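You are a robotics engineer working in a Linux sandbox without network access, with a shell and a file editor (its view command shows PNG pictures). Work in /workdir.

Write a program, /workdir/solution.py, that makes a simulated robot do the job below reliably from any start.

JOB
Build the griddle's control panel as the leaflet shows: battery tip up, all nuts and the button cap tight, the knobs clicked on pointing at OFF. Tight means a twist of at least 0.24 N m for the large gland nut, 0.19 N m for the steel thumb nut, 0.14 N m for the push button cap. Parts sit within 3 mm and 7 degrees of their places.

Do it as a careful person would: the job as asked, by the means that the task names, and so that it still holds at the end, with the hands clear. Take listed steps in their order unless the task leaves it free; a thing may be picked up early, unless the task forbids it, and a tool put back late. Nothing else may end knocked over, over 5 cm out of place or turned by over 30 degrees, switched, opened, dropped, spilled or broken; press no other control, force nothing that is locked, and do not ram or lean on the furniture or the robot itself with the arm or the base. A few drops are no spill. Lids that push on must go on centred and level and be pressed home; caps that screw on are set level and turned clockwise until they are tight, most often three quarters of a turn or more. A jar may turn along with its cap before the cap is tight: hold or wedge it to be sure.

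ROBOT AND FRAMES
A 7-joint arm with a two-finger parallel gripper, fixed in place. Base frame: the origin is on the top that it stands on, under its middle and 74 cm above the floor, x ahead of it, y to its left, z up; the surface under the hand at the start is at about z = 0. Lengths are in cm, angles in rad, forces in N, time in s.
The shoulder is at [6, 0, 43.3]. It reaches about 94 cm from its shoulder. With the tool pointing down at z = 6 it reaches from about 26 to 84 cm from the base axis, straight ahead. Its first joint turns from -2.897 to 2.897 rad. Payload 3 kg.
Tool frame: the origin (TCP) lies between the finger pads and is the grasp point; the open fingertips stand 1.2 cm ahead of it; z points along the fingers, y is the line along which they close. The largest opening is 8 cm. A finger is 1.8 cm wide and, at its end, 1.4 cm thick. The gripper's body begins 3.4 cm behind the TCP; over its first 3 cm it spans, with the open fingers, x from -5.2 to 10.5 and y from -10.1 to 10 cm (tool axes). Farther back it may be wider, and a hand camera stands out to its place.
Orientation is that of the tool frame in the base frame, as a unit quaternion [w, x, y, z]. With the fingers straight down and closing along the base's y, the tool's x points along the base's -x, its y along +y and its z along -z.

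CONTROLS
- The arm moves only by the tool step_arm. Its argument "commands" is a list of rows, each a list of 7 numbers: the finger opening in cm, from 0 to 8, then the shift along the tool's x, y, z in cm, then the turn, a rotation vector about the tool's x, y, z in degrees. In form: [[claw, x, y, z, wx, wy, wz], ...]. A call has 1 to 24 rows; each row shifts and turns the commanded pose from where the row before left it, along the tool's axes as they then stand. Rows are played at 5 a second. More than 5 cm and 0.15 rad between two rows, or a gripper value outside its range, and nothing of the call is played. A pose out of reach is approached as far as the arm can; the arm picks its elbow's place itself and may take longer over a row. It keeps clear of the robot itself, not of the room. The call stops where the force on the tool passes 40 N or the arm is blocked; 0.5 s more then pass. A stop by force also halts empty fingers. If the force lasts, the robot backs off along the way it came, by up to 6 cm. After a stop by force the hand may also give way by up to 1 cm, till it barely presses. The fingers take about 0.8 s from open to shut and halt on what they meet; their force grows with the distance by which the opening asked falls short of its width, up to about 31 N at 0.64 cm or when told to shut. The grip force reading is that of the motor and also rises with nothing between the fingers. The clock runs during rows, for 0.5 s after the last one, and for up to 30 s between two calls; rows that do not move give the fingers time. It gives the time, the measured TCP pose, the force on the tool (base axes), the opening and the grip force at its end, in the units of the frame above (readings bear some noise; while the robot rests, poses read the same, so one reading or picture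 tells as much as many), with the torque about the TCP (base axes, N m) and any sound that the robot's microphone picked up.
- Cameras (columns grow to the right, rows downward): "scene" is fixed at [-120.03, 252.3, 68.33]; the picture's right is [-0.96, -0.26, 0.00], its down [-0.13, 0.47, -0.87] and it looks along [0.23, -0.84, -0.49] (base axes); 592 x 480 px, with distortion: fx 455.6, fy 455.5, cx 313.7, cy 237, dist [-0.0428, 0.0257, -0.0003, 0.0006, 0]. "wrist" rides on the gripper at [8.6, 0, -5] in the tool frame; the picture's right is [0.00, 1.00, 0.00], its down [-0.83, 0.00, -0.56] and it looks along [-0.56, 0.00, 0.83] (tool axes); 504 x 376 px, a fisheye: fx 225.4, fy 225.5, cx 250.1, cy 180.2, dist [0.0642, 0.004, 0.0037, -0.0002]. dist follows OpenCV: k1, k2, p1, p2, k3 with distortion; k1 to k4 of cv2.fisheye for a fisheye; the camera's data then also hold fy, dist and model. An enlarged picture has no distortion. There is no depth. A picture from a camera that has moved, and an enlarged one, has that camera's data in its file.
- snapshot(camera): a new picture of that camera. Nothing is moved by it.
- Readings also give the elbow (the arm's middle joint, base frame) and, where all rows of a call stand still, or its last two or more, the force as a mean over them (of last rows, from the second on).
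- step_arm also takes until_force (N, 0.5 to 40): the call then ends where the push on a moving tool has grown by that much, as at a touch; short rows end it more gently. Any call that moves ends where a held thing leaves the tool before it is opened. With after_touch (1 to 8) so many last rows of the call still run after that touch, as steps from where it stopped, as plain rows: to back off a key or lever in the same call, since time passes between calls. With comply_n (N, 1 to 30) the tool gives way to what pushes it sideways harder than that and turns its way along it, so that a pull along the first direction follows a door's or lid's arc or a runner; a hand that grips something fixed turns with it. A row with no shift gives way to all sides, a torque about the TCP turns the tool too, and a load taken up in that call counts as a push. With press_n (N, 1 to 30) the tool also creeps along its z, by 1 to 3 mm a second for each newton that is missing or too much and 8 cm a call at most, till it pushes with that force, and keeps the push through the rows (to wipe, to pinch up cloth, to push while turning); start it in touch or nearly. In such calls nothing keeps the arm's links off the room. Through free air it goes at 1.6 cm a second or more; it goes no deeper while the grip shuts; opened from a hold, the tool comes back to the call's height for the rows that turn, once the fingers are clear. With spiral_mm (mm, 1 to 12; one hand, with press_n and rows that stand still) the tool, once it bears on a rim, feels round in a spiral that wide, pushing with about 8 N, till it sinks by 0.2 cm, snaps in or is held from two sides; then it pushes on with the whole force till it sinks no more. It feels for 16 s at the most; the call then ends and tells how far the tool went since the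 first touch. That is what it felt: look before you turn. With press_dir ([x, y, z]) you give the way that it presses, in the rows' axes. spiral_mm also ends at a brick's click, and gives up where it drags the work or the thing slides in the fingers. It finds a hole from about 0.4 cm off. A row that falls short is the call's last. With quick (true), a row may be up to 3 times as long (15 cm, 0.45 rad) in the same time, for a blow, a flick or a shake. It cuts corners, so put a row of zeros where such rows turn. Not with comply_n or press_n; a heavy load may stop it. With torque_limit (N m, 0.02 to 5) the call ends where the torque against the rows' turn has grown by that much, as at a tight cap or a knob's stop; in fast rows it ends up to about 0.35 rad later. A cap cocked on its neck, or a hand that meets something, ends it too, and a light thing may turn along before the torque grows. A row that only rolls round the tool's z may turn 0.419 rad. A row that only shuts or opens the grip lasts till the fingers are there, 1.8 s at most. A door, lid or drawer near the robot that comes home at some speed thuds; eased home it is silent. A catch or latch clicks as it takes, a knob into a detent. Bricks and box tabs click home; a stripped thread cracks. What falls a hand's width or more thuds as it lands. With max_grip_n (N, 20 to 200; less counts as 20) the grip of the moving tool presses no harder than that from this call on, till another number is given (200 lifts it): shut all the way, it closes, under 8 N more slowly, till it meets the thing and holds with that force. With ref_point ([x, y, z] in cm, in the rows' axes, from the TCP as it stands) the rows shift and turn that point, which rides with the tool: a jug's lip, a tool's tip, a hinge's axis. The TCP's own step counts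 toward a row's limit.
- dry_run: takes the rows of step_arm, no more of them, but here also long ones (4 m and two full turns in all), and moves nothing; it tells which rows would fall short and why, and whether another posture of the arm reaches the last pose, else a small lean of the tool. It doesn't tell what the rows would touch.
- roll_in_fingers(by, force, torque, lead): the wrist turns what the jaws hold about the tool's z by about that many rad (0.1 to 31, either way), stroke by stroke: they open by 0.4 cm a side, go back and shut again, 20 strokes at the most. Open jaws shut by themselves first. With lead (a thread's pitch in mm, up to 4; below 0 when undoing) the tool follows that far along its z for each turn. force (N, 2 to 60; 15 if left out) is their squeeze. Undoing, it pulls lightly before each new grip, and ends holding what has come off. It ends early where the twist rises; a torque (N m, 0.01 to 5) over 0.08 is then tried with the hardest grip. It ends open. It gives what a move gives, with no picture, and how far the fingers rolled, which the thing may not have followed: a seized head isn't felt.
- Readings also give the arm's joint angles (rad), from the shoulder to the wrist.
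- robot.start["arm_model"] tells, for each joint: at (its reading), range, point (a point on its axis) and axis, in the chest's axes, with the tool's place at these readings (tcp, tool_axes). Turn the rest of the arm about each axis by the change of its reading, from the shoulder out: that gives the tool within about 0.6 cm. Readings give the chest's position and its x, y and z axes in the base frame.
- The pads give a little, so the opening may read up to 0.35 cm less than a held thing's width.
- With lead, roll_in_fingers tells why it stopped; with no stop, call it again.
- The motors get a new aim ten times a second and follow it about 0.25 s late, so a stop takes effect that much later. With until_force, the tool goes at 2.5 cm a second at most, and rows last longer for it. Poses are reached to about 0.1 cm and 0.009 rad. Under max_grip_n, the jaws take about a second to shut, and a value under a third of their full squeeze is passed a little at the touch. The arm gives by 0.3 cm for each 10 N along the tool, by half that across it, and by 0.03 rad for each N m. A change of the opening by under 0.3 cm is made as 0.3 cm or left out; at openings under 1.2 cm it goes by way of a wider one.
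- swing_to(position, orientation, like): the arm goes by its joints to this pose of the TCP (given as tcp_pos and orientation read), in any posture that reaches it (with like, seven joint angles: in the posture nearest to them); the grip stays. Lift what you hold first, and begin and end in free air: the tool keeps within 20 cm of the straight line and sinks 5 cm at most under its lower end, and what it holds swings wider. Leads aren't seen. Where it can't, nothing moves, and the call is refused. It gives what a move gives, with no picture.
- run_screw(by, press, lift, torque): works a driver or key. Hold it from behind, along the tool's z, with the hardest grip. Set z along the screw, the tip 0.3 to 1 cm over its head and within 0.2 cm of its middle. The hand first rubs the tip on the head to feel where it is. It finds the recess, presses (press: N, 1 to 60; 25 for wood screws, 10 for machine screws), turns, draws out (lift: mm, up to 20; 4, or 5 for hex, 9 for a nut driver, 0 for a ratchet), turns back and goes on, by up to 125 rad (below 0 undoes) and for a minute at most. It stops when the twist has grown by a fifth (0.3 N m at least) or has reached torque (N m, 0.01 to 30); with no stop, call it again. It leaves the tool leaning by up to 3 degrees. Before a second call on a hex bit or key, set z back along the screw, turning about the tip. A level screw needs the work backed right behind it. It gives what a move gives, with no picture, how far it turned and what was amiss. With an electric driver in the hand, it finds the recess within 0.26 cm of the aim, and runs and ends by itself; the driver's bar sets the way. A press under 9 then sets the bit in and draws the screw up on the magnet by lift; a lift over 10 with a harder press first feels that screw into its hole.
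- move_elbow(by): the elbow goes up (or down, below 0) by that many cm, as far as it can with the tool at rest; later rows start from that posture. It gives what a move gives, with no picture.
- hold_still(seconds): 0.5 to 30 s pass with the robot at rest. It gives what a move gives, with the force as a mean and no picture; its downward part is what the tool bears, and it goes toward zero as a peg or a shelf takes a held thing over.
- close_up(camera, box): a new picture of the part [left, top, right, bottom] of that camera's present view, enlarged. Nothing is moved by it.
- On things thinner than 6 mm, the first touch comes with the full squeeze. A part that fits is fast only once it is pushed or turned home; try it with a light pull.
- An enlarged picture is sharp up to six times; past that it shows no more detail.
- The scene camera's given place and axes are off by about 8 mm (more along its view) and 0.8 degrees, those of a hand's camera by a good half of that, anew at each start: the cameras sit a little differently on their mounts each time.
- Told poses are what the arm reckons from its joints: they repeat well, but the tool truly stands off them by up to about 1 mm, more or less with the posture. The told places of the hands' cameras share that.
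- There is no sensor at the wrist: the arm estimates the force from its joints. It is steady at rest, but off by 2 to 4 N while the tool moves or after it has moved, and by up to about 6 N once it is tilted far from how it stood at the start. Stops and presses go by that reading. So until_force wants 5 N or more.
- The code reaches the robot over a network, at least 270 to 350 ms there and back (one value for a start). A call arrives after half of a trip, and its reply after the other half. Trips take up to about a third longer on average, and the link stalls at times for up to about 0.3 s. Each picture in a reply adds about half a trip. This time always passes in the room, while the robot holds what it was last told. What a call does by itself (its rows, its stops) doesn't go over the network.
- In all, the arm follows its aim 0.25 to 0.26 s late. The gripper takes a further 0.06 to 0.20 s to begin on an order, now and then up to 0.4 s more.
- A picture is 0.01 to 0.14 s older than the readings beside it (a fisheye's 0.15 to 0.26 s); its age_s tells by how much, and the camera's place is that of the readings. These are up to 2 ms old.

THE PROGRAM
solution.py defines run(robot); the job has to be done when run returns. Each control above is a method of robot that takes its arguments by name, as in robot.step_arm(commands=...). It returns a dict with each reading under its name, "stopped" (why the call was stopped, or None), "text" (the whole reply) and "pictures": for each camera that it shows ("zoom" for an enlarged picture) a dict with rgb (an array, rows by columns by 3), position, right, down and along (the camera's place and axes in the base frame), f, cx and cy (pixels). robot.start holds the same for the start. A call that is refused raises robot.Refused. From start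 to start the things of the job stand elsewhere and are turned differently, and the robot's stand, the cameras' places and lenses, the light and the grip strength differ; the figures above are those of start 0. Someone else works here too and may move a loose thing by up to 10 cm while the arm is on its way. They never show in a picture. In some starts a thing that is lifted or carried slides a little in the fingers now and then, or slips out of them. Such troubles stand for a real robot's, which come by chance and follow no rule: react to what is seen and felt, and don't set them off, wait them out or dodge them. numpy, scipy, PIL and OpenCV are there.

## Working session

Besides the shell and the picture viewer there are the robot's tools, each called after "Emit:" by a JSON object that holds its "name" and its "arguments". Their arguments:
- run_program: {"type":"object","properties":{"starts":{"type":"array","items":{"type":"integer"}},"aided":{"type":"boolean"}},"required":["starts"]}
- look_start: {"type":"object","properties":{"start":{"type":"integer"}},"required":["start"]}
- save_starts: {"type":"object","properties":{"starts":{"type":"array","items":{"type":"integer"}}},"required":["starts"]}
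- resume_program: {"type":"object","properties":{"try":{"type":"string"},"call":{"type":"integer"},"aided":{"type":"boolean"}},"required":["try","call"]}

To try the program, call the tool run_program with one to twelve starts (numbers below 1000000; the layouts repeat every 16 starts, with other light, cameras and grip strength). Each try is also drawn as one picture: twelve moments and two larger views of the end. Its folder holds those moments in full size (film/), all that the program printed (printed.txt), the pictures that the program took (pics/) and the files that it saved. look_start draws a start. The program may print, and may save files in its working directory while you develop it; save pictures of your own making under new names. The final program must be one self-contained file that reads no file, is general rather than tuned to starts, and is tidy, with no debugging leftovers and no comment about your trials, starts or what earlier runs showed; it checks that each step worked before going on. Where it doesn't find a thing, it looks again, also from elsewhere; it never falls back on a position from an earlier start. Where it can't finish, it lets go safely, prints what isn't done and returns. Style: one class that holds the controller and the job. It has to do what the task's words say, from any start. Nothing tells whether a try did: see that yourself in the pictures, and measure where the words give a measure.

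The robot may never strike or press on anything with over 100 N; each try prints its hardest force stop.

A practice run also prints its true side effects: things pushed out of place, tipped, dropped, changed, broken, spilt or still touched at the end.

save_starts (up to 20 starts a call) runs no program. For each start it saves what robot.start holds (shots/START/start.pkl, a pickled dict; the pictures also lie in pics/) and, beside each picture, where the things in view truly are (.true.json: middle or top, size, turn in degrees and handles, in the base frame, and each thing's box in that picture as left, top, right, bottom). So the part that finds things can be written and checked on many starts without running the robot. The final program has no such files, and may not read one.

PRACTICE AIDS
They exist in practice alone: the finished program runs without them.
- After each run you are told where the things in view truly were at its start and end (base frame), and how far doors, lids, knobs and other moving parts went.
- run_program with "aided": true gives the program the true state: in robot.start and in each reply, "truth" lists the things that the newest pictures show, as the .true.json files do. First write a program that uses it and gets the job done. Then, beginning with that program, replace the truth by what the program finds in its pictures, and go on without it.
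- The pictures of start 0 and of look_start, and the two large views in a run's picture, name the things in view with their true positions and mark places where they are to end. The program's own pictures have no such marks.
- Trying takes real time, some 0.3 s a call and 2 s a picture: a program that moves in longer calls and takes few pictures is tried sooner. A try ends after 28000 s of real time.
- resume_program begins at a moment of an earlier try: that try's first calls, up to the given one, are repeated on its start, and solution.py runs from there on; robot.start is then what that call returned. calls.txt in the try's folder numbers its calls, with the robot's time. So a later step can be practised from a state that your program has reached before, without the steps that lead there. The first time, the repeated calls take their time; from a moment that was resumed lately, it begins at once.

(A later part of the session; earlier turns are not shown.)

```bash
cd /workdir; cat src/f_look.py src/f_search.py
```

```text
    # ------------------------------------------------------------------ looking

    def snapshot(self):
        return self.view_from(self.robot.snapshot(camera="wrist")["pictures"]["wrist"])

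    def zoom(self, point, half):
        """An enlarged picture of what lies within half of a point."""
        view = self.view_at(self.pos, self.rot)
        sides = point + half * np.vstack([-view.axes.T[:2], view.axes.T[:2]])
        left, top, right, bottom = self.project(view, sides)
        size = np.array(view.rgb.shape[1::-1])
        low = np.clip((left[0], top[1]), 0, size - 40)
        high = np.clip((right[0] + 1, bottom[1] + 1), low + 40, size)
        reply = self.robot.close_up(camera="wrist", box=[int(v) for v in (*low, *high)])
        return self.view_from(reply["pictures"]["zoom"])

    def go_look(self, point, distance, aside=(0.0, 0.0, 0.0)):
        """Brings the camera over a point, or to one side of that; tells whether it got there."""
        options, screens = [], self.screens()
        for yaw in heading(point - SHOULDER) + np.arange(12) * np.pi / 6:
            for lean in (-0.4, -0.2, 0.0, 0.2):
                rot = tool_down(yaw, lean)
                ray = rot @ (-np.sin(0.4), 0.0, np.cos(0.4))
                eye = point - distance * ray + aside
                pos = eye - self.view_at(np.zeros(3), rot).pos
                if self.air_room(pos, rot) > 1.0:
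                    options.append((2 * abs(lean + 0.4) + 3 * self.is_hidden(eye, point, screens),
                                    [(pos, rot)]))
        return self.go_to_best(options) is not None

    def look_round(self, turn=0.0):
        """Pictures of the whole table from high up."""
        if self.panel is None:
            self.move(self.pos * FLAT + 45.0 * UP)
        views, bearings = [], np.array([0.95, 0.15, -0.65, -1.45]) + turn
        for bearing in bearings[::1 if self.pos[1] > 0 else -1]:
            pos = SHOULDER * FLAT + rot_z(bearing) @ (40.0, 0.0, 46.0)
            if self.go_to_best([(0.0, [(pos, tool_down(bearing, -0.35))])]):
                views.append(self.snapshot())
        return views

    def hunt_beside(self, views, shape, x, y):
        """Finds a thing that lies roughly in line with the manifold, on one side of it."""
        yaws = heading(self.panel.rot[:, 0]) + np.radians(np.arange(-48, 49, 4))
        return self.hunt(views, shape, self.panel.pos + self.panel.rot @ (x, y, 0.0), 22, yaws)

    def survey(self, views):
        """Finds the manifold, the leaflet, the trays and the fascia; tells whether all of them show."""
        yaws = np.radians(np.arange(0, 360, 4))
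        self.panel = self.hunt(views, MANIFOLD, np.array([40.0, 0.0, 0.0]), 60, yaws)
        self.leaflet = self.hunt_beside(views, LEAFLET, 0.0, 22.0)
        self.wall = block(self.panel, (-200, 40, -50), (200, 90, 200))
        self.trays = [self.hunt_beside(views, TRAY, x, 5.0) for x in (-30.0, 30.0)]
        fascia = self.hunt_beside(views, FASCIA, 0.0, 15.0)
        self.loose = [Loose(FASCIA_PART, fascia.pos, fascia.rot)]
        return self.panel.score > 0.38 and min(s.score for s in (self.leaflet, fascia, *self.trays)) > 0.5

    def check_panel(self):
        """Looks at the manifold from above and follows it if it has been moved."""
        middle = self.on_panel(0.0, 4.0)
        if not self.go_look(middle, 30.0):
            return False
        view = self.zoom(middle, 19.0)
        seen = self.locate(view, self.assembly(), *self.panel[:2], (2.5, 2.5, 0), (2, 2, 0, 0, 0, 0.1))
        if seen.score < 0.4:
            yaws = heading(self.panel.rot[:, 0]) + np.radians(np.arange(-60, 61, 3))
            seen = self.hunt([view, self.snapshot()], self.assembly(), self.panel.pos, 15, yaws)
        if seen.score > 0.33:
            self.panel = seen
        return seen.score > 0.33

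    def sight_valve(self, valve):
        """The ray from the camera to the mouth of a valve, in the camera's axes; None if unseen."""
        view, best = self.zoom(valve + 4.0 * UP, 4.5), Sighting(valve, LEVEL, 0.0)
        for depth in (0.0, 0.5, -0.5, 1.0, -1.0, 1.5, -1.5):
            if best.score < 0.62:
                seen = self.locate(view, VALVE, valve + depth * unit(valve - view.pos), LEVEL,
                                   (2.0, 2.0, 0), (0.5, 0.5, 0.5, 0, 0, 0))
                best = max(best, seen, key=lambda sighting: sighting.score)
        return (best.pos + VALVE_TOP * UP - view.pos) @ view.axes if best.score > 0.45 else None

    def calibrate(self):
        """Finds the errors of the camera's mount and the joints' zeros, from looks at a valve."""
        spreads = np.repeat((0.45, 0.008, 0.005), (3, 3, 5))
        guess, looks, miss = np.r_[np.zeros(11), self.on_panel(VALVES[0])[:2]], [], np.inf
        bearing = heading(self.panel.pos - SHOULDER)

        def misses(guess):
            self.mount_error, self.joint_error = guess[:6], np.r_[0.0, guess[6:11], 0.0]
            found = [guess[:11] / spreads]
            for readings, ray in looks:
                view = self.view_at(*self.corrected(*readings)[1:])
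                due = (np.r_[guess[11:], VALVE_TOP] - view.pos) @ view.axes
                found += [np.cross(unit(ray), due) / 0.03, [(due - ray) @ unit(ray) / 0.1]]
            return np.concatenate(found)

        for k in range(16):
            valve = np.r_[guess[11:], 0.0]
            rot = tool_down(bearing + 0.4 * k, (-0.45, 0.0, 0.35)[k % 3])
            pos = valve + 4.0 * UP + rot @ (0, (0, 4, 0, 0, -4)[k % 5], -(9, 9, 20, 14)[k % 4])
            if self.air_room(pos, rot) < 0.5 or not self.go_to_best([(0.0, [(pos, rot)])]):
                continue
            ray = self.sight_valve(valve)
            if ray is not None:
                looks.append((self.readings, ray))
                guess = least_squares(misses, guess, loss="soft_l1", x_scale="jac").x
                miss = np.median(np.abs(misses(guess)[11:]))
                self.note(self.reply)
        return len(looks) >= 6 and miss < 1.0

    def shows(self, view, tint, points):
        """Whether a picture has a tint at most of the points along the last but one axis."""
        if "tints" not in view.fields:
            red, green, blue = np.moveaxis(cv2.GaussianBlur(view.log, (0, 0), 0.7) - self.cardboard, 2, 0)
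            view.fields["tints"] = np.dstack([green - np.median(green), red - green, blue - green])
        values = self.sample(view.fields["tints"], self.project(view, points))
        value = np.median(values[..., tint.channel], axis=-1)
        return (tint.low < value) & (value < tint.high)

    def has_tints(self, view, part, places):
        """At which places the picture has the colours of an upright part."""
        near_side = rot_z(heading(view.pos - places.mean(0)) + np.linspace(-1, 1, 5))
        return np.all([self.shows(view, tint, places[:, None] + near_side @ (tint.radius, 0.0, tint.height))
                       for tint in part.tints], axis=0)

    def spot(self, view, part, middle, reach):
        """The places round a point where a picture shows an upright part."""
        eye = view.pos
        offsets = grid((3.0, 3.0, 0), 1.7 * np.linalg.norm(eye - middle) / view.focal[0])
        marks, places = [np.zeros(1)], [np.zeros((1, 3))]
        for cell in middle * FLAT + 0.3 * UP + grid((reach + 2.9, reach + 2.9, 0), 6.0):
            likely = offsets[self.in_sight(view, cell + offsets) & self.has_tints(view, part, cell + offsets)]
            if len(likely):
                marks.append(self.scores([view], part.shape, cell, LEVEL, likely, 1.0, masked=False))
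                places.append(cell + likely)
        marks, places, found = np.concatenate(marks), np.vstack(places), []
        screens = self.screens()
        for _ in range(8):
            if marks.max() < 0.6 * part.least_score:
                break
            place = places[marks.argmax()]
            marks[np.linalg.norm(places - place, axis=1) < 1.3] = 0.0
            seen = self.locate(view, part.shape, self.on_floor(place), LEVEL, (0.4, 0.4, 0), STANDING)
            if (seen.score > part.least_score and self.has_tints(view, part, seen.pos[None])[0]
                    and not self.is_hidden(eye, seen.pos + part.height * UP, screens)):
                found.append(seen)
        return sorted(found, key=lambda sighting: -sighting.score)

    def missing(self, part):
        """How many of a part are neither fitted, held nor known to lie somewhere."""
        known = [thing for thing in (*self.done, *self.loose, self.held) if thing and thing.part is part]
        return sum(step.part is part for step in STEPS) - len(known)

    def is_vacant(self, place, part):
        """Whether a part could stand at a place, for all that is known of the others."""
        return all(distance_to(self.part_solid(thing), place + 0.5 * UP) > part.radius - 0.5
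                   for thing in self.loose)

    def take_stock(self, view, middle, parts):
        """Brings the places of the loose parts up to date with a picture."""
        eye = view.pos
        for thing in list(self.loose):
            if (thing.part not in (FASCIA_PART, *self.tumbled)
                    and self.in_sight(view, thing.pos + grid((2, 2, 0), 2.0)).all()
                    and not self.is_hidden(eye, thing.pos + thing.part.height * UP, self.screens())):
                self.forget(thing)
                seen = self.locate(view, thing.part.shape, thing.pos, thing.rot, (0.4, 0.4, 0), STANDING)
                if seen.score > thing.part.least_score:
                    self.loose.append(self.as_loose(view, thing.part, seen))
        for part in parts:
            wanted = self.missing(part) > 0 and part not in self.tumbled
            for seen in self.spot(view, part, middle, 20.0) if wanted else ():
                if self.missing(part) > 0 and self.is_vacant(seen.pos, part):
                    self.loose.append(self.as_loose(view, part, seen))

    def as_loose(self, view, part, seen):
        """A sighting as a loose part; a knob's orange pointer is to lie along its -x."""
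        if part is not KNOB_PART:
            return Loose(part, seen.pos, seen.rot)
        ways = seen.rot @ rot_z(np.radians(np.arange(0, 360, 3)))
        mark = grid((0.55, 0.15, 0), 0.1) + (-0.9, 0.0, 2.78)
        pixels = self.project(view, seen.pos + np.einsum("nij,mj->nmi", ways, mark))
        orange = (self.sample(view.log, pixels) @ (1, 0, -1)).mean(1)
        return Loose(part, seen.pos, self.pointer_near(view, seen.pos, ways[orange.argmax()], 9))

    def pointer_near(self, view, pos, axes, degrees):
        """A knob's axes, turned by so many degrees at most to suit the edges of its pointer."""
        turns = np.arange(-degrees, degrees + 1)
        ways = axes @ rot_z(np.radians(turns))
        marks = np.array([self.score([view], POINTER, pos, way) for way in ways])
        return ways[np.argmax(marks - 0.006 * np.abs(turns))]

    def forget(self, thing):
        self.loose = [other for other in self.loose if other is not thing]

    def check_leaflet(self, views):
        """Brings the leaflet's place up to date with pictures, if they show it well."""
        seen = self.fit(views, LEAFLET, *self.leaflet[:2], (1, 1, 0, 0, 0, 0.05))
        if seen.score > 0.65:
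            self.leaflet = seen

    def check_tray(self, index, aside):
        """Looks at a tray from above and notes what lies in and round it."""
        tray = self.trays[index]
        if not self.go_look(tray.pos, 36.0, aside):
            return
        view = self.zoom(tray.pos, 19.0)
        seen = self.locate(view, TRAY, tray.pos, tray.rot, (2.0, 2.0, 0), (2, 2, 0, 0, 0, 0.1))
        if seen.score < 0.6:
            yaws = heading(tray.rot[:, 0]) + np.radians(np.arange(-45, 46, 3))
            seen = self.hunt([view, self.snapshot()], TRAY, tray.pos, 15, yaws)
        if seen.score > 0.5:
            self.trays[index] = tray = seen
            floor = tray.pos + 0.4 * UP + grid((9, 11, 0), 1.0) @ tray.rot.T
            self.cardboard = np.median(self.sample(view.log, self.project(view, floor)), axis=0)
        self.take_stock(view, tray.pos, TRAY_PARTS[index])

    def lie_of_fascia(self, view, flat):
        """How a fallen fascia lies, from a picture, a sighting as if it lay flat, and a second look."""
        views, found = [view], []
        if any(self.go_look(flat.pos, 30.0, side * flat.rot[:, 1]) for side in (-10.0, 10.0)):
            views.append(self.zoom(flat.pos, 19.0))
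        sight = (view.pos - flat.pos) / (view.pos - flat.pos)[2]
        offsets = np.vstack([grid((1.0, 1.5, 0), 0.25) @ flat.rot.T + z * sight for z in np.arange(0, 8, 0.3)])
        for roll, pitch in product(np.arange(-4, 5) * 0.2, (-0.15, -0.05, 0.0, 0.05, 0.15)):
            rot = flat.rot @ turned_by((roll, pitch, 0.0))
            marks = self.scores(views, FASCIA, flat.pos, rot, offsets, 2.0)
            found.append(Sighting(flat.pos + offsets[marks.argmax()], rot, marks.max()))
        found = [self.fit(views, FASCIA, *self.fit(views, FASCIA, pos, rot, TUMBLED)[:2], TUMBLED)
                 for pos, rot, _ in sorted(found, key=lambda seen: -seen.score)[:8]]
        pos, rot, score = max(found, key=lambda seen: seen.score)
        if rot[2, 2] > 0.995:
            pos, rot = pos + 0.7 * (rot[:, 2] - UP), rot_z(heading(rot[:, 0]))
        return Sighting(pos * (FLAT if pos[2] < 0.2 else 1.0), rot, score)

    def check_fascia(self, place):
        """Looks for the loose fascia round a place; tells whether it lies there with its face up."""
        if not self.go_look(place * FLAT, 32.0):
            return False
        view = self.zoom(place * FLAT, 20.0)
        self.check_leaflet([self.snapshot()])
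        seen = self.hunt([view], FASCIA, place, 12, np.radians(np.arange(0, 360, 3)))
        word = np.array([IGNITER, -2.15, 1.4]) + grid((1.7, 0.35, 0), 0.1)
        ways = [seen.rot, seen.rot @ rot_z(np.pi)]
        red = [np.mean(self.sample(view.log, self.project(view, seen.pos + word @ way.T)) @ (1, 0, -1))
               for way in ways]
        seen = self.locate(view, FASCIA, seen.pos, ways[np.argmax(red)], (0.8, 0.3, 0), (1, 1, 0, 0, 0, 0.05))
        if FASCIA_PART in self.tumbled:
            seen = self.lie_of_fascia(view, seen)
        found = seen.score > FASCIA_PART.least_score and np.ptp(red) > 0.1
        if found:
            self.loose = [thing for thing in self.loose if thing.part is not FASCIA_PART]
            self.loose.append(Loose(FASCIA_PART, seen.pos, seen.rot))
        return found

    # ------------------------------------------------------------------ looking for a fallen part

    @staticmethod
    def attitudes(part, step):
        """Axes for the ways in which a part may lie, with tilts a step apart."""
        lever = part.height / 2 + 0.3 * part.radius
        return [rot_z(yaw) @ rot_y(tilt) for tilt in np.arange(0.0, 3.15, step)
                for yaw in np.linspace(0, 2 * np.pi, int((9 * lever + 5 / step) * np.sin(tilt)) + 2)[1:]]

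    @staticmethod
    def reduced(view, factor):
        rgb = cv2.resize(view.rgb, None, fx=1 / factor, fy=1 / factor, interpolation=cv2.INTER_AREA)
        return view._replace(rgb=rgb, log=np.log(rgb + 12.0), focal=view.focal / factor,
                             centre=(view.centre + 0.5) / factor - 0.5, fields={})

    def has_hues(self, view, part, places, axes):
        """At which places the picture has the colours of a part that lies with these axes."""
        ring = axes @ rot_z(np.arange(7) * 0.9)
        return np.all([self.shows(view, hue, places[:, None] + ring @ (hue.radius, 0.0, hue.height))
                       for hue in part.hues], axis=0)

    def merit(self, views, shape, seen):
        """How much of the pictures a sighting explains."""
        return (seen.score - 0.2) * sum(len(self.trace(view, shape, *seen[:2], 3.0)[0]) for view in views)

    def match(self, view, part, rest, offsets, step):
        """For each tilt of a part its best sighting round a point that it rests on; the best first."""
        found, best = [], {}
        for axes in self.attitudes(part, step):
            rise = part.height / 2 * abs(axes[2, 2]) + part.radius * np.hypot(*axes[:2, 2])
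            foot = rest + rise * (view.pos - rest) / (view.pos - rest)[2] - axes[:, 2] * part.height / 2
            end_on = part in SLENDER and abs(axes[:, 2] @ unit(view.pos - rest)) > 0.97
            likely = offsets[self.has_hues(view, part, foot + offsets, axes) | end_on]
            if len(likely):
                marks = self.scores([view], part.shape, foot, axes, likely, 1.0, 3.0, False)
                found.append(Sighting(foot + likely[marks.argmax()], axes, marks.max()))
        for seen in sorted(found, key=lambda seen: -seen.score):
            if seen.score > 0.15:
                best.setdefault(seen.rot[2, 2].round(2), seen)
        return list(best.values())

    @staticmethod
    def skin(part):
        """Points on the surface of a round part, in its own frame."""
        corners = np.array([(r, 0.0, z) for r, z in part.shape.turned[0][2]])
        line = [np.linspace(a, b, int(np.linalg.norm(b - a) / 0.4) + 1, endpoint=False)
                for a, b in zip(corners, np.roll(corners, 1, axis=0))]
        line = np.vstack(line + [(0.4, 0.0, part.height)])
        return np.vstack([line @ turn for turn in rot_z(np.arange(16) * np.pi / 8)])

    def unrest(self, part, places, axes, solids, slack=0.12):
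        """How much speaks against a part's lying at places: it would float, or be sunk into something."""
        return 0.4 * np.maximum(np.abs(self.clearance(places, axes, self.skin(part), solids)) - slack, 0.0)

    def settled(self, views, part, poses, solids, slack=0.12):
        """Fits of a resting part that begin at poses, the best first."""
        found = [self.fit(views, part.shape, *pose[:2], TUMBLED) for pose in poses]
        found = [Sighting(pos, rot, score - self.unrest(part, pos, rot, solids, slack))
                 for pos, rot, score in found]
        return sorted(found, key=lambda seen: -self.merit(views, part.shape, seen))

    def lie_of(self, views, part, middle):
        """How a part lies with its middle near a point, from enlarged pictures; None if unseen."""
        pixel, solids = np.linalg.norm(views[0].pos - middle) / views[0].focal[0], self.obstacles()
        grain = min(0.03 * part.radius + 0.015 * part.height, 0.09)
        coarse, finer, fine = ([self.reduced(view, max(size / pixel, 1.0)) for view in views]
                               for size in (grain, 0.04, 0.025))
        offsets, found = grid(FLAT * (0.8 + 0.3 * part.height), 1.7 * grain), []
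        for view in coarse:
            sight = unit(view.pos - middle)
            depths = np.arange(-3.0 - part.height / 2, 3.0, 0.12)[:, None] * sight
            for pos, rot, _ in self.match(view, part, middle - part.radius * sight, offsets, np.pi / 8):
                marks = (self.scores(coarse, part.shape, pos, rot, depths, 1.0, 3.0)
                         - self.unrest(part, pos + depths, rot, solids))
                found.append((pos + depths[marks.argmax()], rot))
        found = self.settled(finer, part, self.settled(coarse, part, found, solids)[:6], solids)
        for pos, rot, _ in found[:1] * (part in SLENDER):
            for way in rot @ turned_by(grid((0.15, 0.15, 0), 0.15)):
                found.append((pos + (rot[:, 2] - way[:, 2]) * part.height / 2, way))
        found = self.settled(fine, part, self.settled(finer, part, found, solids)[:4], solids)
        return next((seen for seen in found
                     if any(self.has_hues(view, part, seen.pos[None], seen.rot)[0] for view in coarse)), None)

    def examine(self, part, middle):
        """Looks closely at a point from two sides; notes the part if it is there, and tells whether it is."""
        views, screens = [], self.screens()
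        sides = 8.0 * rot_z(heading(SHOULDER - middle) + np.array([0.0, 1.0, -1.0, 2.0, -2.0, 3.0]))[:, :, 0]
        for aside in (np.zeros(3), *sides):
            if (len(views) < 2 and not self.is_hidden(middle + 17.0 * UP + aside, middle, screens, 0.8)
                    and self.go_look(middle, 17.0, aside)):
                views.append(self.zoom(middle, 2.0 + 0.5 * max(part.height, 4.0)))
        seen = self.lie_of(views, part, middle) if views else None
        if seen is None or seen.score < 0.45:
            return False
        pos, rot, _ = seen
        if part is BUSH_PART and rot[2, 2] < 0:
            pos, rot = pos + part.height * rot[:, 2], rot @ rot_y(np.pi)
        if self.stands(Loose(part, pos, rot)):
            pos, rot = pos + part.height / 2 * (rot[:, 2] - UP), LEVEL
            pos = self.on_floor(pos) if abs(pos[2] - self.on_floor(pos)[2]) < 0.3 else pos
        self.loose.append(self.as_loose(views[0], part, Sighting(pos, rot, seen.score)))
        return True

    def novelties(self, view, part):
        """A picture without the edges of the known things, and rays to where it is busiest then."""
        known = [(self.assembly(), self.panel), *((TRAY, tray) for tray in self.trays),
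                 (HOLDERS, self.trays[0]), *((thing.part.shape, thing) for thing in self.loose)]
        field = self.edge_field(view.log, 1.0)
        for shape, thing in known:
            pixels = self.project(view, self.trace(view, shape, thing.pos, thing.rot, 2.0)[0])
            for pixel in np.clip(pixels, -99, 9999).round().astype(int).tolist():
                cv2.circle(field, pixel, 3, (0.0, 0.0), -1)
        size = max(0.8 * part.radius, 0.2 * part.height) * view.focal[0] / view.pos[2]
        busy = cv2.GaussianBlur((field ** 2).sum(-1), (0, 0), size)
        peaks = np.argwhere((busy == cv2.dilate(busy, np.ones((int(2 * size),) * 2))) & (busy > 0.01))
        peaks = peaks[np.argsort(-busy[tuple(peaks.T)]), ::-1]
        rays = unit(np.c_[(peaks - view.centre) / view.focal, np.ones(len(peaks))] @ view.axes.T)
        return view._replace(fields={1.0: field}), rays

    def suspects(self, view, part):
        """The points where a picture shows something like a part that is not known, the likeliest first."""
        view, rays = self.novelties(view, part)
        floors, screens, solids = self.floors(), [*STAND, *self.leaflet_solids(0.0)], self.obstacles()
        offsets = grid(FLAT * (1.0 + max(part.radius, 0.35 * part.height)), 1.5 * view.pos[2] / view.focal[0])
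        found, middles = [], []
        for ray in rays:
            line = view.pos + np.arange(20.0, 80.0, 0.1)[:, None] * ray
            rest = line[np.argmax(np.any([distance_to(solid, line) < 0 for solid in floors], axis=0))]
            x, y, _ = (rest - self.panel.pos) @ self.panel.rot
            if (len(found) < 20 and abs(x) < TABLE_ENDS and y > TABLE_FRONT
                    and self.in_sight(view, rest[None])[0] and not self.is_hidden(view.pos, rest, screens)):
                poses = self.match(view, part, rest, offsets, np.pi / 4)
                found += self.settled([view], part, poses, solids, 0.4)[:1]
        for seen in sorted(found, key=lambda seen: -self.merit([view], part.shape, seen)):
            centre = seen.pos + seen.rot[:, 2] * part.height / 2
            if seen.score > 0.2 and all(np.linalg.norm(centre - other) > 2.0 for other in middles):
                middles.append(centre)
        return middles

    def check_spot(self, place, part, aside):
        """Looks at a place from above; tells whether it found a missing part that stands or lies round it."""
        place = place * FLAT
        if not self.go_look(place, 36.0, aside):
            return False
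        view = self.zoom(place, 19.0)
        upright = [seen.pos + part.height / 2 * UP for seen in self.spot(view, part, place, 20.0)
                   if self.is_vacant(seen.pos, part)]
        return (any(self.examine(part, middle) for middle in upright[:2])
                or any(self.examine(part, middle) for middle in self.suspects(view, part)[:3]))

    def find(self, part):
        """Looks for the loose parts of a kind, from other sides and all over the table if need be."""
        index = int(part in TRAY_PARTS[1])
        first = self.slips[-1:] + [thing.pos for thing in self.loose if thing.part is part is FASCIA_PART]
        first += [self.trays[index].pos] * (part is not FASCIA_PART)
        places = [self.panel.pos + self.panel.rot @ (x, y, 0.0)
                  for x, y in product((-44.0, -22.0, 0.0, 22.0, 44.0), (10.0, -14.0))]
        places.sort(key=lambda place: np.linalg.norm(place - (first + [self.panel.pos])[0]))
        if part is FASCIA_PART:
            any(self.check_fascia(place) for place in first + places)
        else:
            for aside in VIEWPOINTS:
                if aside is VIEWPOINTS[0] or any(self.missing(other) > 0 for other in TRAY_PARTS[index]
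                                                 if other not in self.tumbled):
                    self.check_tray(index, aside)
            looks = [(first[0], aside) for aside in VIEWPOINTS[:3]]
            for place, aside in looks + [(place, VIEWPOINTS[0]) for place in first[1:] + places]:
                while self.missing(part) > 0 and self.check_spot(place, part, aside):
                    pass
        self.slips = []
        known = [thing for thing in self.loose if thing.part is part]
        if not known:
            raise Failure(f"no {part.name} was found")
        return sorted(known, key=lambda thing: np.linalg.norm(thing.pos - self.panel.pos))
```

```bash
cd /workdir; sed -n 1,290p src/g_hand.py
```

```text
    # ------------------------------------------------------------------ taking a part

    def lower(self, pos, rot=None, step=0.3, force=7.0):
        """Moves slowly to a pose; tells whether it got there without a touch."""
        return self.move(pos, rot, step, until_force=force)

    def rise(self):
        """Goes straight up till the hand and its load are over the panel and the loose parts."""
        for _ in range(4):
            heights = np.arange(0.0, 20.0, 0.5)
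            rooms = self.air_rooms(self.pos + heights[:, None] * UP, self.rot)[:2].min(0)
            need = heights[np.argmax(rooms > 0.5)]
            if need == 0.0 or self.move(self.pos + need * UP, step=2.5):
                return

    @staticmethod
    def opening_for(part):
        return 2 * part.radius + 1.0

    def approach(self, pos, rot):
        """The poses that lead from free air to just over a pose, and down; empty fingers go in along themselves."""
        over, way = pos + 1.7 * UP, -rot[:, 2] if self.held is None else UP
        back = over + way * max(CLUTTER_TOP + 2.4 - over[2], 2.0) / way[2]
        while back[2] < 25.0 and self.air_room(back, rot) < 0.5:
            back = back + way
        return [(back, rot), (over, rot), (pos, rot)]

    def clear_approaches(self, ends, width, solids):
        """Those of (cost, position, axes) that the hand can get to, as (cost, poses)."""
        pos, rots = (np.array([end[k] for end in ends]) for k in (1, 2))
        for (cost, *end), room in zip(ends, self.hand_room(pos, rots, width, solids)):
            if room > self.margin:
                poses = self.approach(*end)
                path = np.linspace(poses[1][0], poses[0][0], 5)
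                room = min(room, self.hand_room(path, end[1], width, solids).min())
                if self.held is not None:
                    room = min(room, self.clearance(path, end[1], self.load_points(), solids).min())
            if room > self.margin:
                yield cost + 4.0 * max(0.6 - room, 0.0), poses

    @staticmethod
    def upright_holds(thing):
        """Tool poses round a standing part, as (cost, position, axes), in groups from the plainest on."""
        part = thing.part
        turns = np.arange(0, 2 * np.pi, np.pi / (1 if part is FASCIA_PART else 8 if part is KNOB_PART else 12))
        for leans, shifts in FASCIA_GRASPS if part is FASCIA_PART else GRASPS:
            ends = []
            for (rank, grip), lean, shift, turn in product(enumerate(part.grips), leans, shifts, turns):
                yaw = heading(thing.rot[:, 0]) + turn
                rot = tool_down(yaw, lean)
                pos = thing.pos + rot_z(yaw) @ (shift, 0, 0) - 0.6 * rot[:, 2] * FLAT
                pos = pos + (grip - 1.2 + 1.2 * np.cos(lean) + 0.9 * abs(np.sin(lean))) * UP
                on_corners = abs(np.sin(4 * turn)) if part is KNOB_PART else 0.0
                ends.append((0.7 * rank + 0.3 * abs(shift) + 1.5 * on_corners, pos, rot))
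            yield ends

    def odd_holds(self, thing, closings, solids):
        """Tool poses round a part that close along given lines; the less upright they end, the dearer."""
        part, axis, ends = thing.part, thing.rot[:, 2], []
        for closing, lean in product(closings, np.arange(-0.9, 0.61, 0.15)):
            down, endways = unit(closing[2] * closing - UP), abs(axis @ closing) > 0.7
            level = np.c_[np.cross(closing, down), closing, down]
            rot = level @ rot_y(-lean)
            middle = thing.pos + (part.height / 2 if endways else part.waist) * axis
            offsets = np.array(list(product((0.0, -0.35, 0.35), (0.0,), np.arange(0.0, -1.05, -0.125))))
            costs = np.abs(offsets).sum(1) + 2.0 * abs(closing[2])
            offsets = offsets @ level.T
            if part in SLENDER and not endways:
                offsets += np.outer(offsets @ level[:, 0], 2.2 * level[:, 0])
            else:
                costs[np.abs(offsets @ rot[:, 0]) > 0.75] = np.inf
            width = self.span(self.in_hand(thing, middle, rot)) + 0.7
            costs[self.hand_room(middle + offsets, rot, width, solids) < 0.12] = np.inf
            if np.isfinite(costs.min()):
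                pos = middle + offsets[costs.argmin()]
                ends.append((6.0 * self.best_release(self.in_hand(thing, pos, rot))[0] + costs.min(), pos, rot))
        return ends

    def holds(self, thing, solids):
        """Groups of tool poses round a part with the opening that they need, from the plainest on."""
        part, axis = thing.part, thing.rot[:, 2]
        for ends in self.upright_holds(thing) if self.stands(thing) else ():
            yield ends, self.opening_for(part)
        if part is not FASCIA_PART:
            level = unit(np.cross(axis, UP) + (1e-6, 0, 0))
            across = turned_by(np.arange(24)[:, None] * np.pi / 12 * axis) @ level
            for low, high in ((0.0, 0.1), (0.1, 0.4)):
                closings = [way for way in across if low <= abs(way[2]) < high]
                yield self.odd_holds(thing, closings, solids), 2 * part.radius + 0.7
            if abs(axis[2]) < 0.4:
                yield self.odd_holds(thing, (axis, -axis), solids), min(part.height + 0.7, 8.0)

    def grasps(self, thing, step):
        """Ways to take a part, as (cost, poses), in groups with the opening that they need."""
        part, solids = thing.part, self.obstacles(but=thing)
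        screens = [solid for solid in solids if solid.centre[2] + solid.half[2] > 3.0]
        for ends, width in self.holds(thing, solids):
            ways = []
            for cost, poses in self.clear_approaches(ends, width, solids) if ends else ():
                eye = self.view_at(*poses[0]).pos
                cost += 3.0 * self.is_hidden(eye, thing.pos + part.height * thing.rot[:, 2], screens)
                if part in KEYED and self.stands(thing):
                    cost += self.placing_cost(step, self.in_hand(thing, *poses[-1]))
                if np.isfinite(cost):
                    ways.append((cost, poses))
            yield ways, width

    @staticmethod
    def span(held):
        """How wide a part is between the fingers."""
        return held.part.height if abs(held.rot[1, 2]) > 0.7 else 2 * held.part.radius

    @staticmethod
    def in_hand(thing, pos, rot):
        """A thing's pose in the axes of a tool pose."""
        return Loose(thing.part, (thing.pos - pos) @ rot, rot.T @ thing.rot)

    def look_closely(self, thing):
        """Finds a loose part exactly; gives None if it is not there any more."""
        part = thing.part
        if part is FASCIA_PART:
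            view = self.zoom(thing.pos + 1.4 * UP, 10.0)
            seen = self.locate(view, FASCIA, thing.pos, thing.rot, (0.8, 0.8, 0), (1, 1, 0, 0, 0, 0.03))
        else:
            view = self.zoom(thing.pos + part.height / 2 * thing.rot[:, 2], max(3.5, 0.6 * part.height))
            reach, slack = ((0.8, 0.8, 0), STANDING) if self.stands(thing) else ((0.1,) * 3, (0.1,) * 3 + (0,) * 3)
            seen = self.locate(view, part.shape, thing.pos, thing.rot, reach, slack)
        self.forget(thing)
        if seen.score < (0.6 * part.least_score if self.stands(thing) else 0.2):
            self.slips.append(thing.pos)
            return None
        self.loose.append(self.as_loose(view, part, seen) if self.stands(thing) else thing)
        return self.loose[-1]

    def take(self, thing, step):
        """Picks a part up; tells whether the hand holds it."""
        part = thing.part
        for ways, width in self.grasps(thing, step):
            poses = self.go_to_best(ways)
            if poses:
                break
        else:
            if not (part in SLENDER and self.stands(thing)):
                self.drag(thing)
            return False
        seen = self.look_closely(thing)
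        if seen is None or np.linalg.norm(seen.pos - thing.pos) > 0.4:
            return False
        back, over, pos = (pos + seen.pos - thing.pos for pos, _ in poses)
        rot = (seen.rot @ thing.rot.T if part is FASCIA_PART else LEVEL) @ poses[0][1]
        self.claw = width
        reached = self.lower(over, rot, 0.5) and self.lower(pos, rot)
        if reached:
            self.set_claw(0.0)
        held = self.in_hand(seen, self.pos, self.rot)
        if reached and self.grips(self.span(held)):
            self.forget(seen)
            self.held, back = held, back + (part.grips[-1] - 1.5) * UP
        elif reached:
            self.set_claw(width)
        if self.held is None and (reached or part in self.tumbled):
            self.forget(seen)
            self.lose_track(part, seen.pos)
        self.play(self.rows([(over, rot)] * int(self.pos[2] < over[2]) + [(back, rot)], 2.0))
        self.rise()
        return self.held is not None

    def grips(self, span):
        return -0.6 < self.width - span < 0.3

    def way_out(self, thing, solids):
        """The shift along the floor that gives the hand the most room round a part."""
        walls, yaw = solids[len(self.floors()):], heading(thing.rot[:, 0])
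        if thing.part is FASCIA_PART:
            shifts, walls = grid((1.5, 6.0, 0), 0.25) * (2, 1, 0) @ rot_z(yaw).T, solids[1:]
            body, middle = box_points((-15.15, -2.8, 0.8), (15.15, 2.8, 1.4), 0.7), thing.pos * FLAT
            hands = [(middle + rot_z(yaw) @ (x, 0.0, 1.8), tool_down(yaw + turn))
                     for turn, x in product((0.0, np.pi), (-3.0, 0.0, 3.0))]
            width = self.opening_for(thing.part)
            room = np.max([self.hand_room(pos + shifts, rot, width, walls) for pos, rot in hands], axis=0)
            room = np.minimum(room, 1.0) + np.minimum(self.clearance(middle + shifts, rot_z(yaw), body, walls), 0.6)
        else:
            shifts, body = grid((3.0, 3.0, 0), 0.5), self.skin(thing.part)[::3]
            room = 0.5 * self.clearance(thing.pos + shifts + 0.1 * UP, thing.rot, body, solids[4:] + walls)
            room += 0.1 * np.min([distance_to(solid, thing.pos + shifts + 7.0 * UP) for solid in walls], axis=0)
        free = np.min([self.clearance(thing.pos + share * shifts, thing.rot, body, walls)
                       for share in (0.3, 0.65, 1.0)], axis=0)
        return shifts[np.argmax(room + 3.0 * np.minimum(free, 0.5) - 0.02 * np.linalg.norm(shifts, axis=1))]

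    def drag(self, thing):
        """Draws a part to more room: the fascia by its valve holes, others with the fingertips on top."""
        solids, by_holes, ends = self.obstacles(but=thing), thing.part is FASCIA_PART, []
        shift = self.way_out(thing, solids)
        shift = shift + 0.6 * unit(shift)
        if by_holes:
            touch, width = thing.pos + thing.rot @ (np.mean(VALVES), 0.0, 0.85), np.ptp(VALVES) - 1.4
            hands = product(heading(thing.rot[:, 1]) + np.array([0.0, np.pi]), (-0.4, 0.4, -0.25, 0.25))
        else:
            skin = thing.pos + self.skin(thing.part) @ thing.rot.T
            touch, width = skin[skin[:, 2] > skin[:, 2].max() - 0.1].mean(0) - 0.6 * unit(shift), 0.0
            hands = product(np.arange(0, 2 * np.pi, np.pi / 8), (0.0, -0.25, 0.25, -0.5, 0.5))
        for yaw, lean in hands:
            rot = tool_down(yaw, lean)
            pos = touch - 0.5 * rot[:, 2] * FLAT + (FINGER_TIP * np.cos(lean) + 0.9 * abs(np.sin(lean))) * UP
            cost = (4.0 * (rot[:, 2] @ shift > 0) - 5.0 * abs(lean) if by_holes
                    else 5.0 * abs(lean) + abs(rot[:, 0] @ unit(shift)))
            if self.hand_room(np.linspace(pos, pos + shift, 5)[1:], rot, width, solids).min() > 0.15:
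                ends.append((cost, pos, rot))
        poses = ends and self.go_to_best([(cost, poses + [(poses[-1][0] + shift, poses[-1][1])])
                                          for cost, poses in self.clear_approaches(ends, width, solids)])
        seen = poses and self.look_closely(thing)
        if not seen or np.linalg.norm(seen.pos - thing.pos) > 0.6:
            return
        back, over, pos = (pos + seen.pos - thing.pos for pos, _ in poses[:3])
        rot, self.claw = (seen.rot @ thing.rot.T if by_holes else LEVEL) @ poses[0][1], width
        if self.lower(over, rot, 0.5):
            self.lower(pos - 0.5 * UP, rot, 0.1, 6.0)
            if by_holes:
                self.move(self.pos + 0.15 * UP)
            self.lower(self.pos + shift, force=12.0)
        self.play(self.rows([(self.pos * FLAT + height[2] * UP + (height - over) * FLAT, rot)
                             for height in (over + 0.3 * UP, back)], 2.0))
        self.rise()
        if not by_holes:
            self.forget(seen)
            self.lose_track(thing.part, touch + shift)

    def best_release(self, held):
        """How a held part is best let go over a flat floor to end upright: cost, foot height and axes."""
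        part, (x, _, z) = held.part, held.rot[:, 2]
        rots = tool_down(0.0, wrap(np.arange(-52, 53) * 0.06 - np.arctan2(x, -z)))
        axes = rots @ held.rot
        tilts = np.arccos(np.clip(axes[:, 2, 2], -1, 1))
        touching = np.maximum(-part.height * np.cos(tilts), 0.0) + part.radius * np.sin(tilts)
        hand = (self.hand_points(self.span(held) + 1.0, 3.0) - held.pos) @ rots[:, 2].T
        drop = np.maximum(0.15 - hand.min(0) - touching, 0.0)
        if part in SLENDER:
            cost = np.where(tilts < 0.03, 0.0, 1.0 + np.abs(tilts - np.pi / 2)) + 5.0 * drop
        else:
            cost = tilts + 0.4 * drop + 9.0 * (drop > 0.9)
        cost += 0.05 * (1 + rots[:, 2, 2]) + 0.5 * np.maximum(rots[:, 2, 2] + 0.55, 0.0)
        cost += 9.0 * (rots[:, 2, 2] > -0.2)
        return cost.min(), (touching + drop)[cost.argmin()], axes[cost.argmin()]

    def free_spots(self, part, solids):
        """Places on the table and in the trays for a part, as (cost, place), the roomiest first."""
        spots = [self.on_panel(0.0) + (grid((9, 3, 0), 1.5) + (0, 12, 0)) @ self.panel.rot.T]
        for tray in self.trays:
            spots.append(tray.pos + (grid((6, 9, 0), 3.0) + 0.4 * UP) @ tray.rot.T)
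            spots.append(tray.pos + (grid((8, 0, 0), 4.0) + (0, -21, 0)) @ tray.rot.T)
        spots, found = np.vstack(spots), []
        body = (self.load_points() - self.held.pos) @ self.held.rot * FLAT + 1.2 * UP
        turns = np.array([0.0, np.pi]) if part is FASCIA_PART else np.arange(0, 2 * np.pi, np.pi / 4)
        hands = np.array([self.panel.rot @ tool_down(turn, lean) for turn in turns for lean in (0.0, 0.4)])
        for spot in spots[self.clearance(spots, self.panel.rot, body, solids) > 0.7]:
            room = self.hand_room(spot + 2.2 * UP, hands, self.opening_for(part) + 1.0, solids)
            stretch = abs(np.linalg.norm(spot[:2] - SHOULDER[:2]) - 45.0)
            found.append((6.0 * np.mean(room < 0.4) + 0.06 * stretch, spot))
        return sorted(found, key=lambda option: option[0])

    def put_down(self):
        """Sets the held part down on a free spot, as upright as the hand can; tells whether it did."""
        part, solids = self.held.part, self.obstacles()
        (_, height, axes), width = self.best_release(self.held), min(self.span(self.held) + 1.0, 8.0)
        turns = np.arange(0, 2 * np.pi, np.pi / (1 if part is FASCIA_PART else 6))
        ways = self.panel.rot @ rot_z(turns) @ axes
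        spots, poses = self.free_spots(part, solids), None
        while spots and not poses:
            ends = [(cost, *self.tool_for(spot + (height + 0.3) * UP - part.height / 2 * way[:, 2] * FLAT, way))
                    for cost, spot in spots[:8] for way in ways]
            poses = self.go_to_best(list(self.clear_approaches(ends, width, solids)))
            spots = spots[8:]
        if not poses:
            return False
        (back, rot), (over, _), (pos, _) = poses
        self.lower(over, rot, 0.5)
        if not self.lower(pos - 0.5 * UP, rot, 0.1, 6.0):
            self.move(self.pos + 0.15 * UP)
        if axes[2, 2] > 0.999 and part not in self.tumbled or part is FASCIA_PART:
            self.loose.append(Loose(part, self.on_floor(self.foot()), rot_z(heading((rot @ self.held.rot)[:, 0]))))
            self.held = None
        else:
            self.lose_track(part, self.foot())
        self.set_claw(width)
        self.play(self.rows([(over, rot), (back, rot)], 2.0))
        self.rise()
        return True

    # ------------------------------------------------------------------ bringing it to its place
```

```bash
cd /workdir; sed -n 290,530p src/g_hand.py; cat src/h_job.py src/z_run.py
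```

```text
    # ------------------------------------------------------------------ bringing it to its place

    def foot(self):
        return self.pos + self.rot @ self.held.pos

    def tool_for(self, foot, axes, held=None):
        """The tool pose that puts a held part at a pose."""
        held = held or self.held
        rot = axes @ held.rot.T
        return foot - rot @ held.pos, rot

    def placings(self, step, held):
        """Ways to bring a held part to its place, as (cost, poses)."""
        part, place, solids = step.part, self.on_panel(step.x), self.obstacles(but_at=step.x)
        high = max(step.mouth + 2.5 + part.radius, self.panel_top + 1.2) * UP
        low = max(step.seat + 0.3, step.mouth - 3.0 if part is BATTERY_PART else 0.0) * UP
        width, options = self.opening_for(part), []
        for turn in (0.0,) if part in KEYED else np.arange(0, 2 * np.pi, np.pi / 12):
            axes = self.panel.rot @ rot_z(turn)
            poses = [self.tool_for(place + z, axes, held) for z in (high, low)]
            room = self.hand_room(*poses[1], width, solids)
            if room < 0.1:
                continue
            cost = 4.0 * max(0.6 - room, 0.0)
            if part is FASCIA_PART:
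                for side in (12.0, -12.0, 10.0, -10.0):
                    aside = self.tool_for(place + high + side * axes[:, 1], axes, held)
                    if self.air_room(*aside) > 0.5:
                        options.append((cost + 12.0 - abs(side), [aside] + poses))
                continue
            cost += 3.0 * self.is_hidden(self.view_at(*poses[0]).pos, place + step.mouth * UP, solids)
            options.append((cost, poses))
            for count in (2, 4) if step.torque else ():
                turned = [self.tool_for(place + step.seat * UP, axes @ rot_z(-0.4 * (k + 1)), held)
                          for k in range(count)]
                if min(self.hand_room(*pose, width, solids) for pose in turned) > 0.3:
                    options.append((cost - 0.3 * count, poses + turned, 0.4 * count))
        return options

    def placing_cost(self, step, held):
        return min([cost + self.posture_for(*way)[0] for cost, *way in self.placings(step, held)],
                   default=np.inf)

    def look_at_held(self):
        """Finds exactly how the part sits in the fingers, also if it has slid or tipped in them."""
        part = self.held.part
        foot, axes = self.foot(), self.rot @ self.held.rot
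        if part is FASCIA_PART:
            ahead = np.sign(axes[:, 0] @ self.rot[:, 0]) * axes[:, 0]
            views = [self.zoom(foot + x * ahead + 1.4 * UP, 3.5) for x in (7.0, -12.0)]
            slack = (0.2, 0.1, 0.2, 0.01, 0.03, 0.02)
        else:
            half = max(2.3 + 0.3 * part.radius, 0.6 * part.height)
            views = [self.zoom(foot + axes[:, 2] * part.height / 2, half)]
            slack = (0.1, 0.1, 0.3, 0.02, 0.02, 0)
        best = None
        for tips, reach in (((0.0,), (0.3, 0.2, 0.4)), (np.arange(-4, 5) * 0.08, (0.8, 0.4, 1.2))):
            for tip in tips:
                turn = turned_by(tip * self.rot[:, 1])
                seen = self.locate(views[0], part.shape, self.pos + turn @ (foot - self.pos), turn @ axes,
                                   reach, slack)
                seen = self.fit(views, part.shape, *seen[:2], slack)
                best = seen if best is None or seen.score > best.score + 0.02 else best
            if best.score > (0.42 if part is FASCIA_PART else 0.52):
                break
        if best.score < 0.33:
            return False
        rot = self.pointer_near(views[0], *best[:2], 15) if part is KNOB_PART else best.rot
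        self.held = self.in_hand(Loose(part, best.pos, rot), self.pos, self.rot)
        return True

    def look_at_place(self, step):
        """Finds exactly where the held part has to go, and moves the panel's frame onto it."""
        x = step.x
        if step.part is FASCIA_PART:
            x = VALVES[1] if self.rot[:, 0] @ self.panel.rot[:, 0] > 0 else IGNITER
        view = self.zoom(self.on_panel(x, min(step.mouth, 8.0) - 1.0), 3.2)
        seen = self.locate(view, self.station(x), self.on_panel(x), LEVEL, (0.8, 0.8, 0), STANDING)
        if seen.score < 0.38:
            return False
        shift = seen.pos - self.on_panel(x)
        self.panel = self.panel._replace(pos=self.panel.pos + shift)
        return step.part not in KEYED or np.linalg.norm(shift) < 0.4

    def line_up(self, step):
        """Brings the held part over its place; gives the axes that it is to have there, or None."""
        for _ in range(4):
            before = self.held
            upright = before.rot[2, 2] < -0.97 and self.grips(2 * step.part.radius)
            poses = upright and self.go_to_best(self.placings(step, before))
            if not poses or not self.look_at_held():
                return None
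            if (np.linalg.norm(self.held.pos - before.pos) > 0.5
                    or np.linalg.norm(self.held.rot - before.rot) > 0.15):
                continue
            if self.look_at_place(step):
                return self.panel.rot if step.part in KEYED else rot_z(heading(poses[0][1] @ before.rot[:, 0]))
            self.variety += 1.0
            if step.part is not FASCIA_PART:
                self.check_panel()
        return None

    # ------------------------------------------------------------------ fitting it

    def insert(self, step, axes):
        """Lowers the held part onto or into its place; tells whether it is caught there."""
        place, self.snapped = self.on_panel(step.x), False
        deepest = step.mouth - 3.0 if step.part is BATTERY_PART else step.seat - 0.3
        if step.part is FASCIA_PART:
            self.move(*self.tool_for(place + self.foot()[2] * UP, axes))
        self.settle(*self.tool_for(place + (step.mouth + 0.5) * UP, axes))
        for attempt in range(3):
            if attempt:
                self.feel_round()
            if self.foot()[2] > step.caught:
                self.lower(self.pos + (deepest - self.foot()[2]) * UP, step=0.25)
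            if self.foot()[2] < step.caught:
                return True
        self.rise()
        return False

    def feel_round(self):
        """Feels for the way in with a part that bears on a rim."""
        self.play([[self.claw, 0, 0, 0, 0, 0, 0]] * 4, press_n=8.0, spiral_mm=3.0,
                  press_dir=(-UP @ self.rot).tolist())

    def let_go(self):
        self.panel_top = max(self.panel_top, self.foot()[2] + self.held.part.height)
        part, self.held = self.held.part, None
        self.set_claw(self.opening_for(part))
        self.rise()

    def roll_rows(self, angle, lead=0.0, pace=0.33):
        """The rows that roll the tool about its own axis, following a thread's lead."""
        count = int(abs(angle) / pace) + 1
        row = (self.claw, 0, 0, lead * angle / (2 * np.pi * count), 0, 0, np.degrees(angle / count))
        return [[float(v) for v in row]] * count

    def start_thread(self, step):
        """Turns the held part onto its thread as far as the hand can."""
        foot, axes = self.foot(), self.rot @ self.held.rot
        solids, poses = self.obstacles(but_at=step.x), []
        for angle in np.arange(0.14, min(3.2, self.limits[6, 1] - self.joints[6] - 0.15), 0.14):
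            pose = self.tool_for(foot - (0.08 + PITCH * angle / (2 * np.pi)) * UP, rot_z(-angle) @ axes)
            if self.hand_room(*pose, self.opening_for(step.part), solids) < 0.25:
                break
            poses.append(pose)
        self.play(self.rows(poses, turn=0.145), torque_limit=0.3)

    def go_to_turn(self, step, longest=4.5):
        """Brings the open hand over a fitted part where it can roll farthest; gives that angle."""
        pos, pitch = self.on_panel(step.x, step.seat + step.part.grips[0]), np.pi / 36
        rots, solids = tool_down(-pitch * np.arange(72)), self.obstacles(but_at=step.x)
        free = np.min([self.hand_room(pos + z * UP, rots, self.opening_for(step.part), solids)
                       for z in (0.0, 2.0, 4.0)], axis=0) > 0.25
        options = []
        for first in np.flatnonzero(free & (~np.roll(free, 1) | (np.arange(72) % 6 == 0))):
            most = np.argmin(np.r_[np.roll(free, -first)[:int(longest / pitch) + 1], False]) - 1
            for count in {most, 3 * most // 4, most // 2} - {0, 1, 2}:
                turns = np.linspace(0, count * pitch, count // 6 + 2)[1:]
                poses = self.approach(pos, rots[first]) + [(pos, rots[first] @ rot_z(t)) for t in turns]
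                options.append((2.0 * longest / turns[-1], poses, turns[-1] + 0.2))
        poses = self.go_to_best(options)
        if poses is None:
            raise Failure(f"the hand has no room to turn the {step.part.name}")
        return heading((poses[0][1].T @ poses[-1][1])[:, 0]) % (2 * np.pi)

    def resists(self, step, angle):
        """Turns the gripped part on in small steps; tells whether it is tight.

        A tight part stays behind, so that its corners push the fingers apart.
        """
        widths, twists = [self.width], [0.0]
        for _ in range(int(min(angle, 1.2) / 0.09)):
            self.play(self.roll_rows(0.09))
            widths.append(self.width)
            twists.append(self.torque[2])
            if self.width - min(widths) > 0.06 and np.ptp(twists) > step.torque + 0.06:
                return True
            if len(widths) > 4 and np.ptp(widths) < 0.015:
                break
        return False

    def tighten(self, step):
        """Screws a part down stroke by stroke; tells whether it got tight."""
        part, stroke = step.part, self.go_to_turn(step)
        seen = self.look_at_fitted(step)
        if seen is None:
            return False
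        rot, turned, stiff, tight = tool_down(heading(-self.rot[:, 0])), 0.0, False, False
        expected = 65.0 * max(seen.pos[2] - step.seat, 0.0)
        self.claw = self.opening_for(part)
        if not self.lower(seen.pos + part.grips[0] * UP, rot, 0.5):
            self.rise()
            return False
        while not tight and turned < 1.2 * expected + 16.0:
            height = max(seen.pos[2] - PITCH * turned / (2 * np.pi), step.seat + 0.05) + part.grips[0]
            rows = self.rows([(seen.pos * FLAT + height * UP, rot)]) + [[0.0] * 7]
            self.claw = 0.0
            if stiff:
                self.play(rows)
                stiff, tight = False, self.grips(2 * part.radius) and self.resists(step, stroke)
            else:
                free = self.play(rows + self.roll_rows(stroke, PITCH), torque_limit=0.27)
                stiff = not free or turned + stroke > expected
            if not self.grips(2 * part.radius):
                turned = np.inf
            got = (heading((rot.T @ self.rot)[:, 0]) + 0.5) % (2 * np.pi) - 0.5
            turned += max(got, 0.3)
            self.claw = self.opening_for(part)
            self.play([[self.claw, 0, 0, 0, 0, 0, 0]] + ([] if tight else self.roll_rows(-got, pace=0.41)))
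        self.rise()
        return tight

    def click(self, step, seen, force):
        """Presses a knob home with the shut fingers; tells whether it clicked."""
        self.go_to_turn(step, 0.6)
        self.set_claw(0.0)
        touch = seen.pos + (step.part.height + FINGER_TIP) * UP
        self.settle(touch + 0.4 * UP, tool_down(heading(-self.rot[:, 0])))
        self.lower(touch - 1.25 * UP, step=0.07, force=force)
        self.move(touch + 3.0 * UP, step=2.0)
        self.set_claw(self.opening_for(step.part))
        return self.snapped

    def look_at_fitted(self, step):
        """How the camera shows a part that is on its place, however high; None if it does not."""
        place = self.on_panel(step.x, step.seat)
        if step.part is FASCIA_PART:
            view = self.zoom(place + 1.4 * UP, 10.0)
            seen = self.locate(view, FASCIA, place, self.panel.rot, (0.2, 0.2, 0.6),
                               (0.2, 0.2, 0.3, 0, 0.02, 0.01))
        else:
            view = self.zoom(place + (step.part.height - 0.8) * UP, 3.5)
            station = self.station(step.x)
            shape = Shape(placed(step.part.shape, 0.0, 0.0, step.seat), (), station.floor, station.turned)
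            seen = self.locate(view, shape, self.on_panel(step.x, 0.4), LEVEL, (0.0, 0.0, 0.9),
                               (0.1, 0.1, 0.3, 0, 0, 0))
            seen = seen._replace(pos=seen.pos + step.seat * UP)
        return self.as_loose(view, step.part, seen) if seen.score > 0.33 else None

    def inspect(self, step):
        """Looks for a part on its place, from other sides if need be."""
        seen = self.look_at_fitted(step)
        for aside in VIEWPOINTS[1:]:
            if seen is None:
                self.check_panel()
                self.go_look(self.on_panel(step.x, step.seat + 2.0), 16.0, aside)
                seen = self.look_at_fitted(step)
        return seen

    def finish(self, step):
        """Makes a part that has been let go on its place fast; tells whether it is home.

        A part that sits badly is taken up again.
        """
        part = step.part
        fast = self.snapped if part is KNOB_PART else not step.torque
        for attempt in range(5):
            seen = self.inspect(step)
            if seen is None:
                self.lose_track(part, self.on_panel(step.x))
                return False
            high = seen.pos[2] - step.seat
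            askew = abs(heading(seen.rot[:, 0] @ self.panel.rot)) if part in KEYED else 0.0
            if fast and high < (0.5 if part is BUSH_PART else 0.25) and askew < 0.115:
                return True
            if step.torque:
                fast = self.tighten(step)
            elif part is KNOB_PART and (self.snapped or high < 0.6 and askew < 0.06 + 0.015 * attempt):
                fast = self.click(step, seen, 24.0 + 3.0 * attempt) or attempt > 1
            else:
                self.loose.append(seen)
                if self.take(seen, step):
                    return False
                self.loose = [thing for thing in self.loose if np.linalg.norm(thing.pos - seen.pos) > 1.5]
        raise Failure(f"the {part.name} does not go home")

    # ------------------------------------------------------------------ the job

    def prepare(self):
        """Finds the work, calibrates the camera on it and finds it again, more exactly."""
        for calibrated in (False, True):
            views = []
            for turn in (0.0, 0.4, -0.3):
                views += self.look_round(turn)
                if self.survey(views) and self.check_panel() and (calibrated or self.calibrate()):
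                    break
            else:
                raise Failure("the manifold, the leaflet and the trays were not all found")

    def try_step(self, step, attempt):
        """One go at a step, from wherever the last one ended; tells whether it is done."""
        if self.held is None:
            if step.part is FASCIA_PART:
                self.check_panel()
            known = self.find(step.part)
            if not self.take(known[attempt % len(known)], step):
                return False
        axes = self.line_up(step)
        if axes is None:
            self.put_down()
        if axes is None or not self.insert(step, axes):
            return False
        if step.torque:
            self.start_thread(step)
        self.let_go()
        return self.finish(step)

    def do_step(self, step):
        for attempt in range(12):
            self.variety, self.margin = 0.6 * min(attempt, 4), 0.3 if attempt % 3 == 2 else 0.05
            try:
                if self.try_step(step, attempt):
                    return
            except Slip:
                self.rise()
                self.set_claw(self.opening_for(step.part))
                if np.linalg.norm((self.pos - self.on_panel(step.x))[:2]) < 4.0 and self.finish(step):
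                    return
        raise Failure(f"the {step.part.name} could not be fitted")

    def stand_clear(self):
        """Sets down what the hand still holds and takes the hand away from the work."""
        try:
            self.rise()
            if self.held is not None and not self.put_down():
                self.lower(self.pos * FLAT, step=0.4)
                self.let_go()
        except Slip:
            self.rise()
        self.claw = 8.0
        if self.panel is None or not self.check_panel():
            self.move(self.pos + 5.0 * UP)

    def build(self):
        try:
            self.prepare()
            for step in STEPS:
                self.do_step(step)
                self.done.append(step)
        except (Failure, Slip, self.robot.Refused) as trouble:
            print(f"Stopped: {trouble}.")
        self.stand_clear()
        left = [step.part.name for step in STEPS[len(self.done):]]
        print("Not done: " + ", ".join(left) + "." if left else "The control panel is built.")


def run(robot):
    PanelBuilder(robot).build()
```

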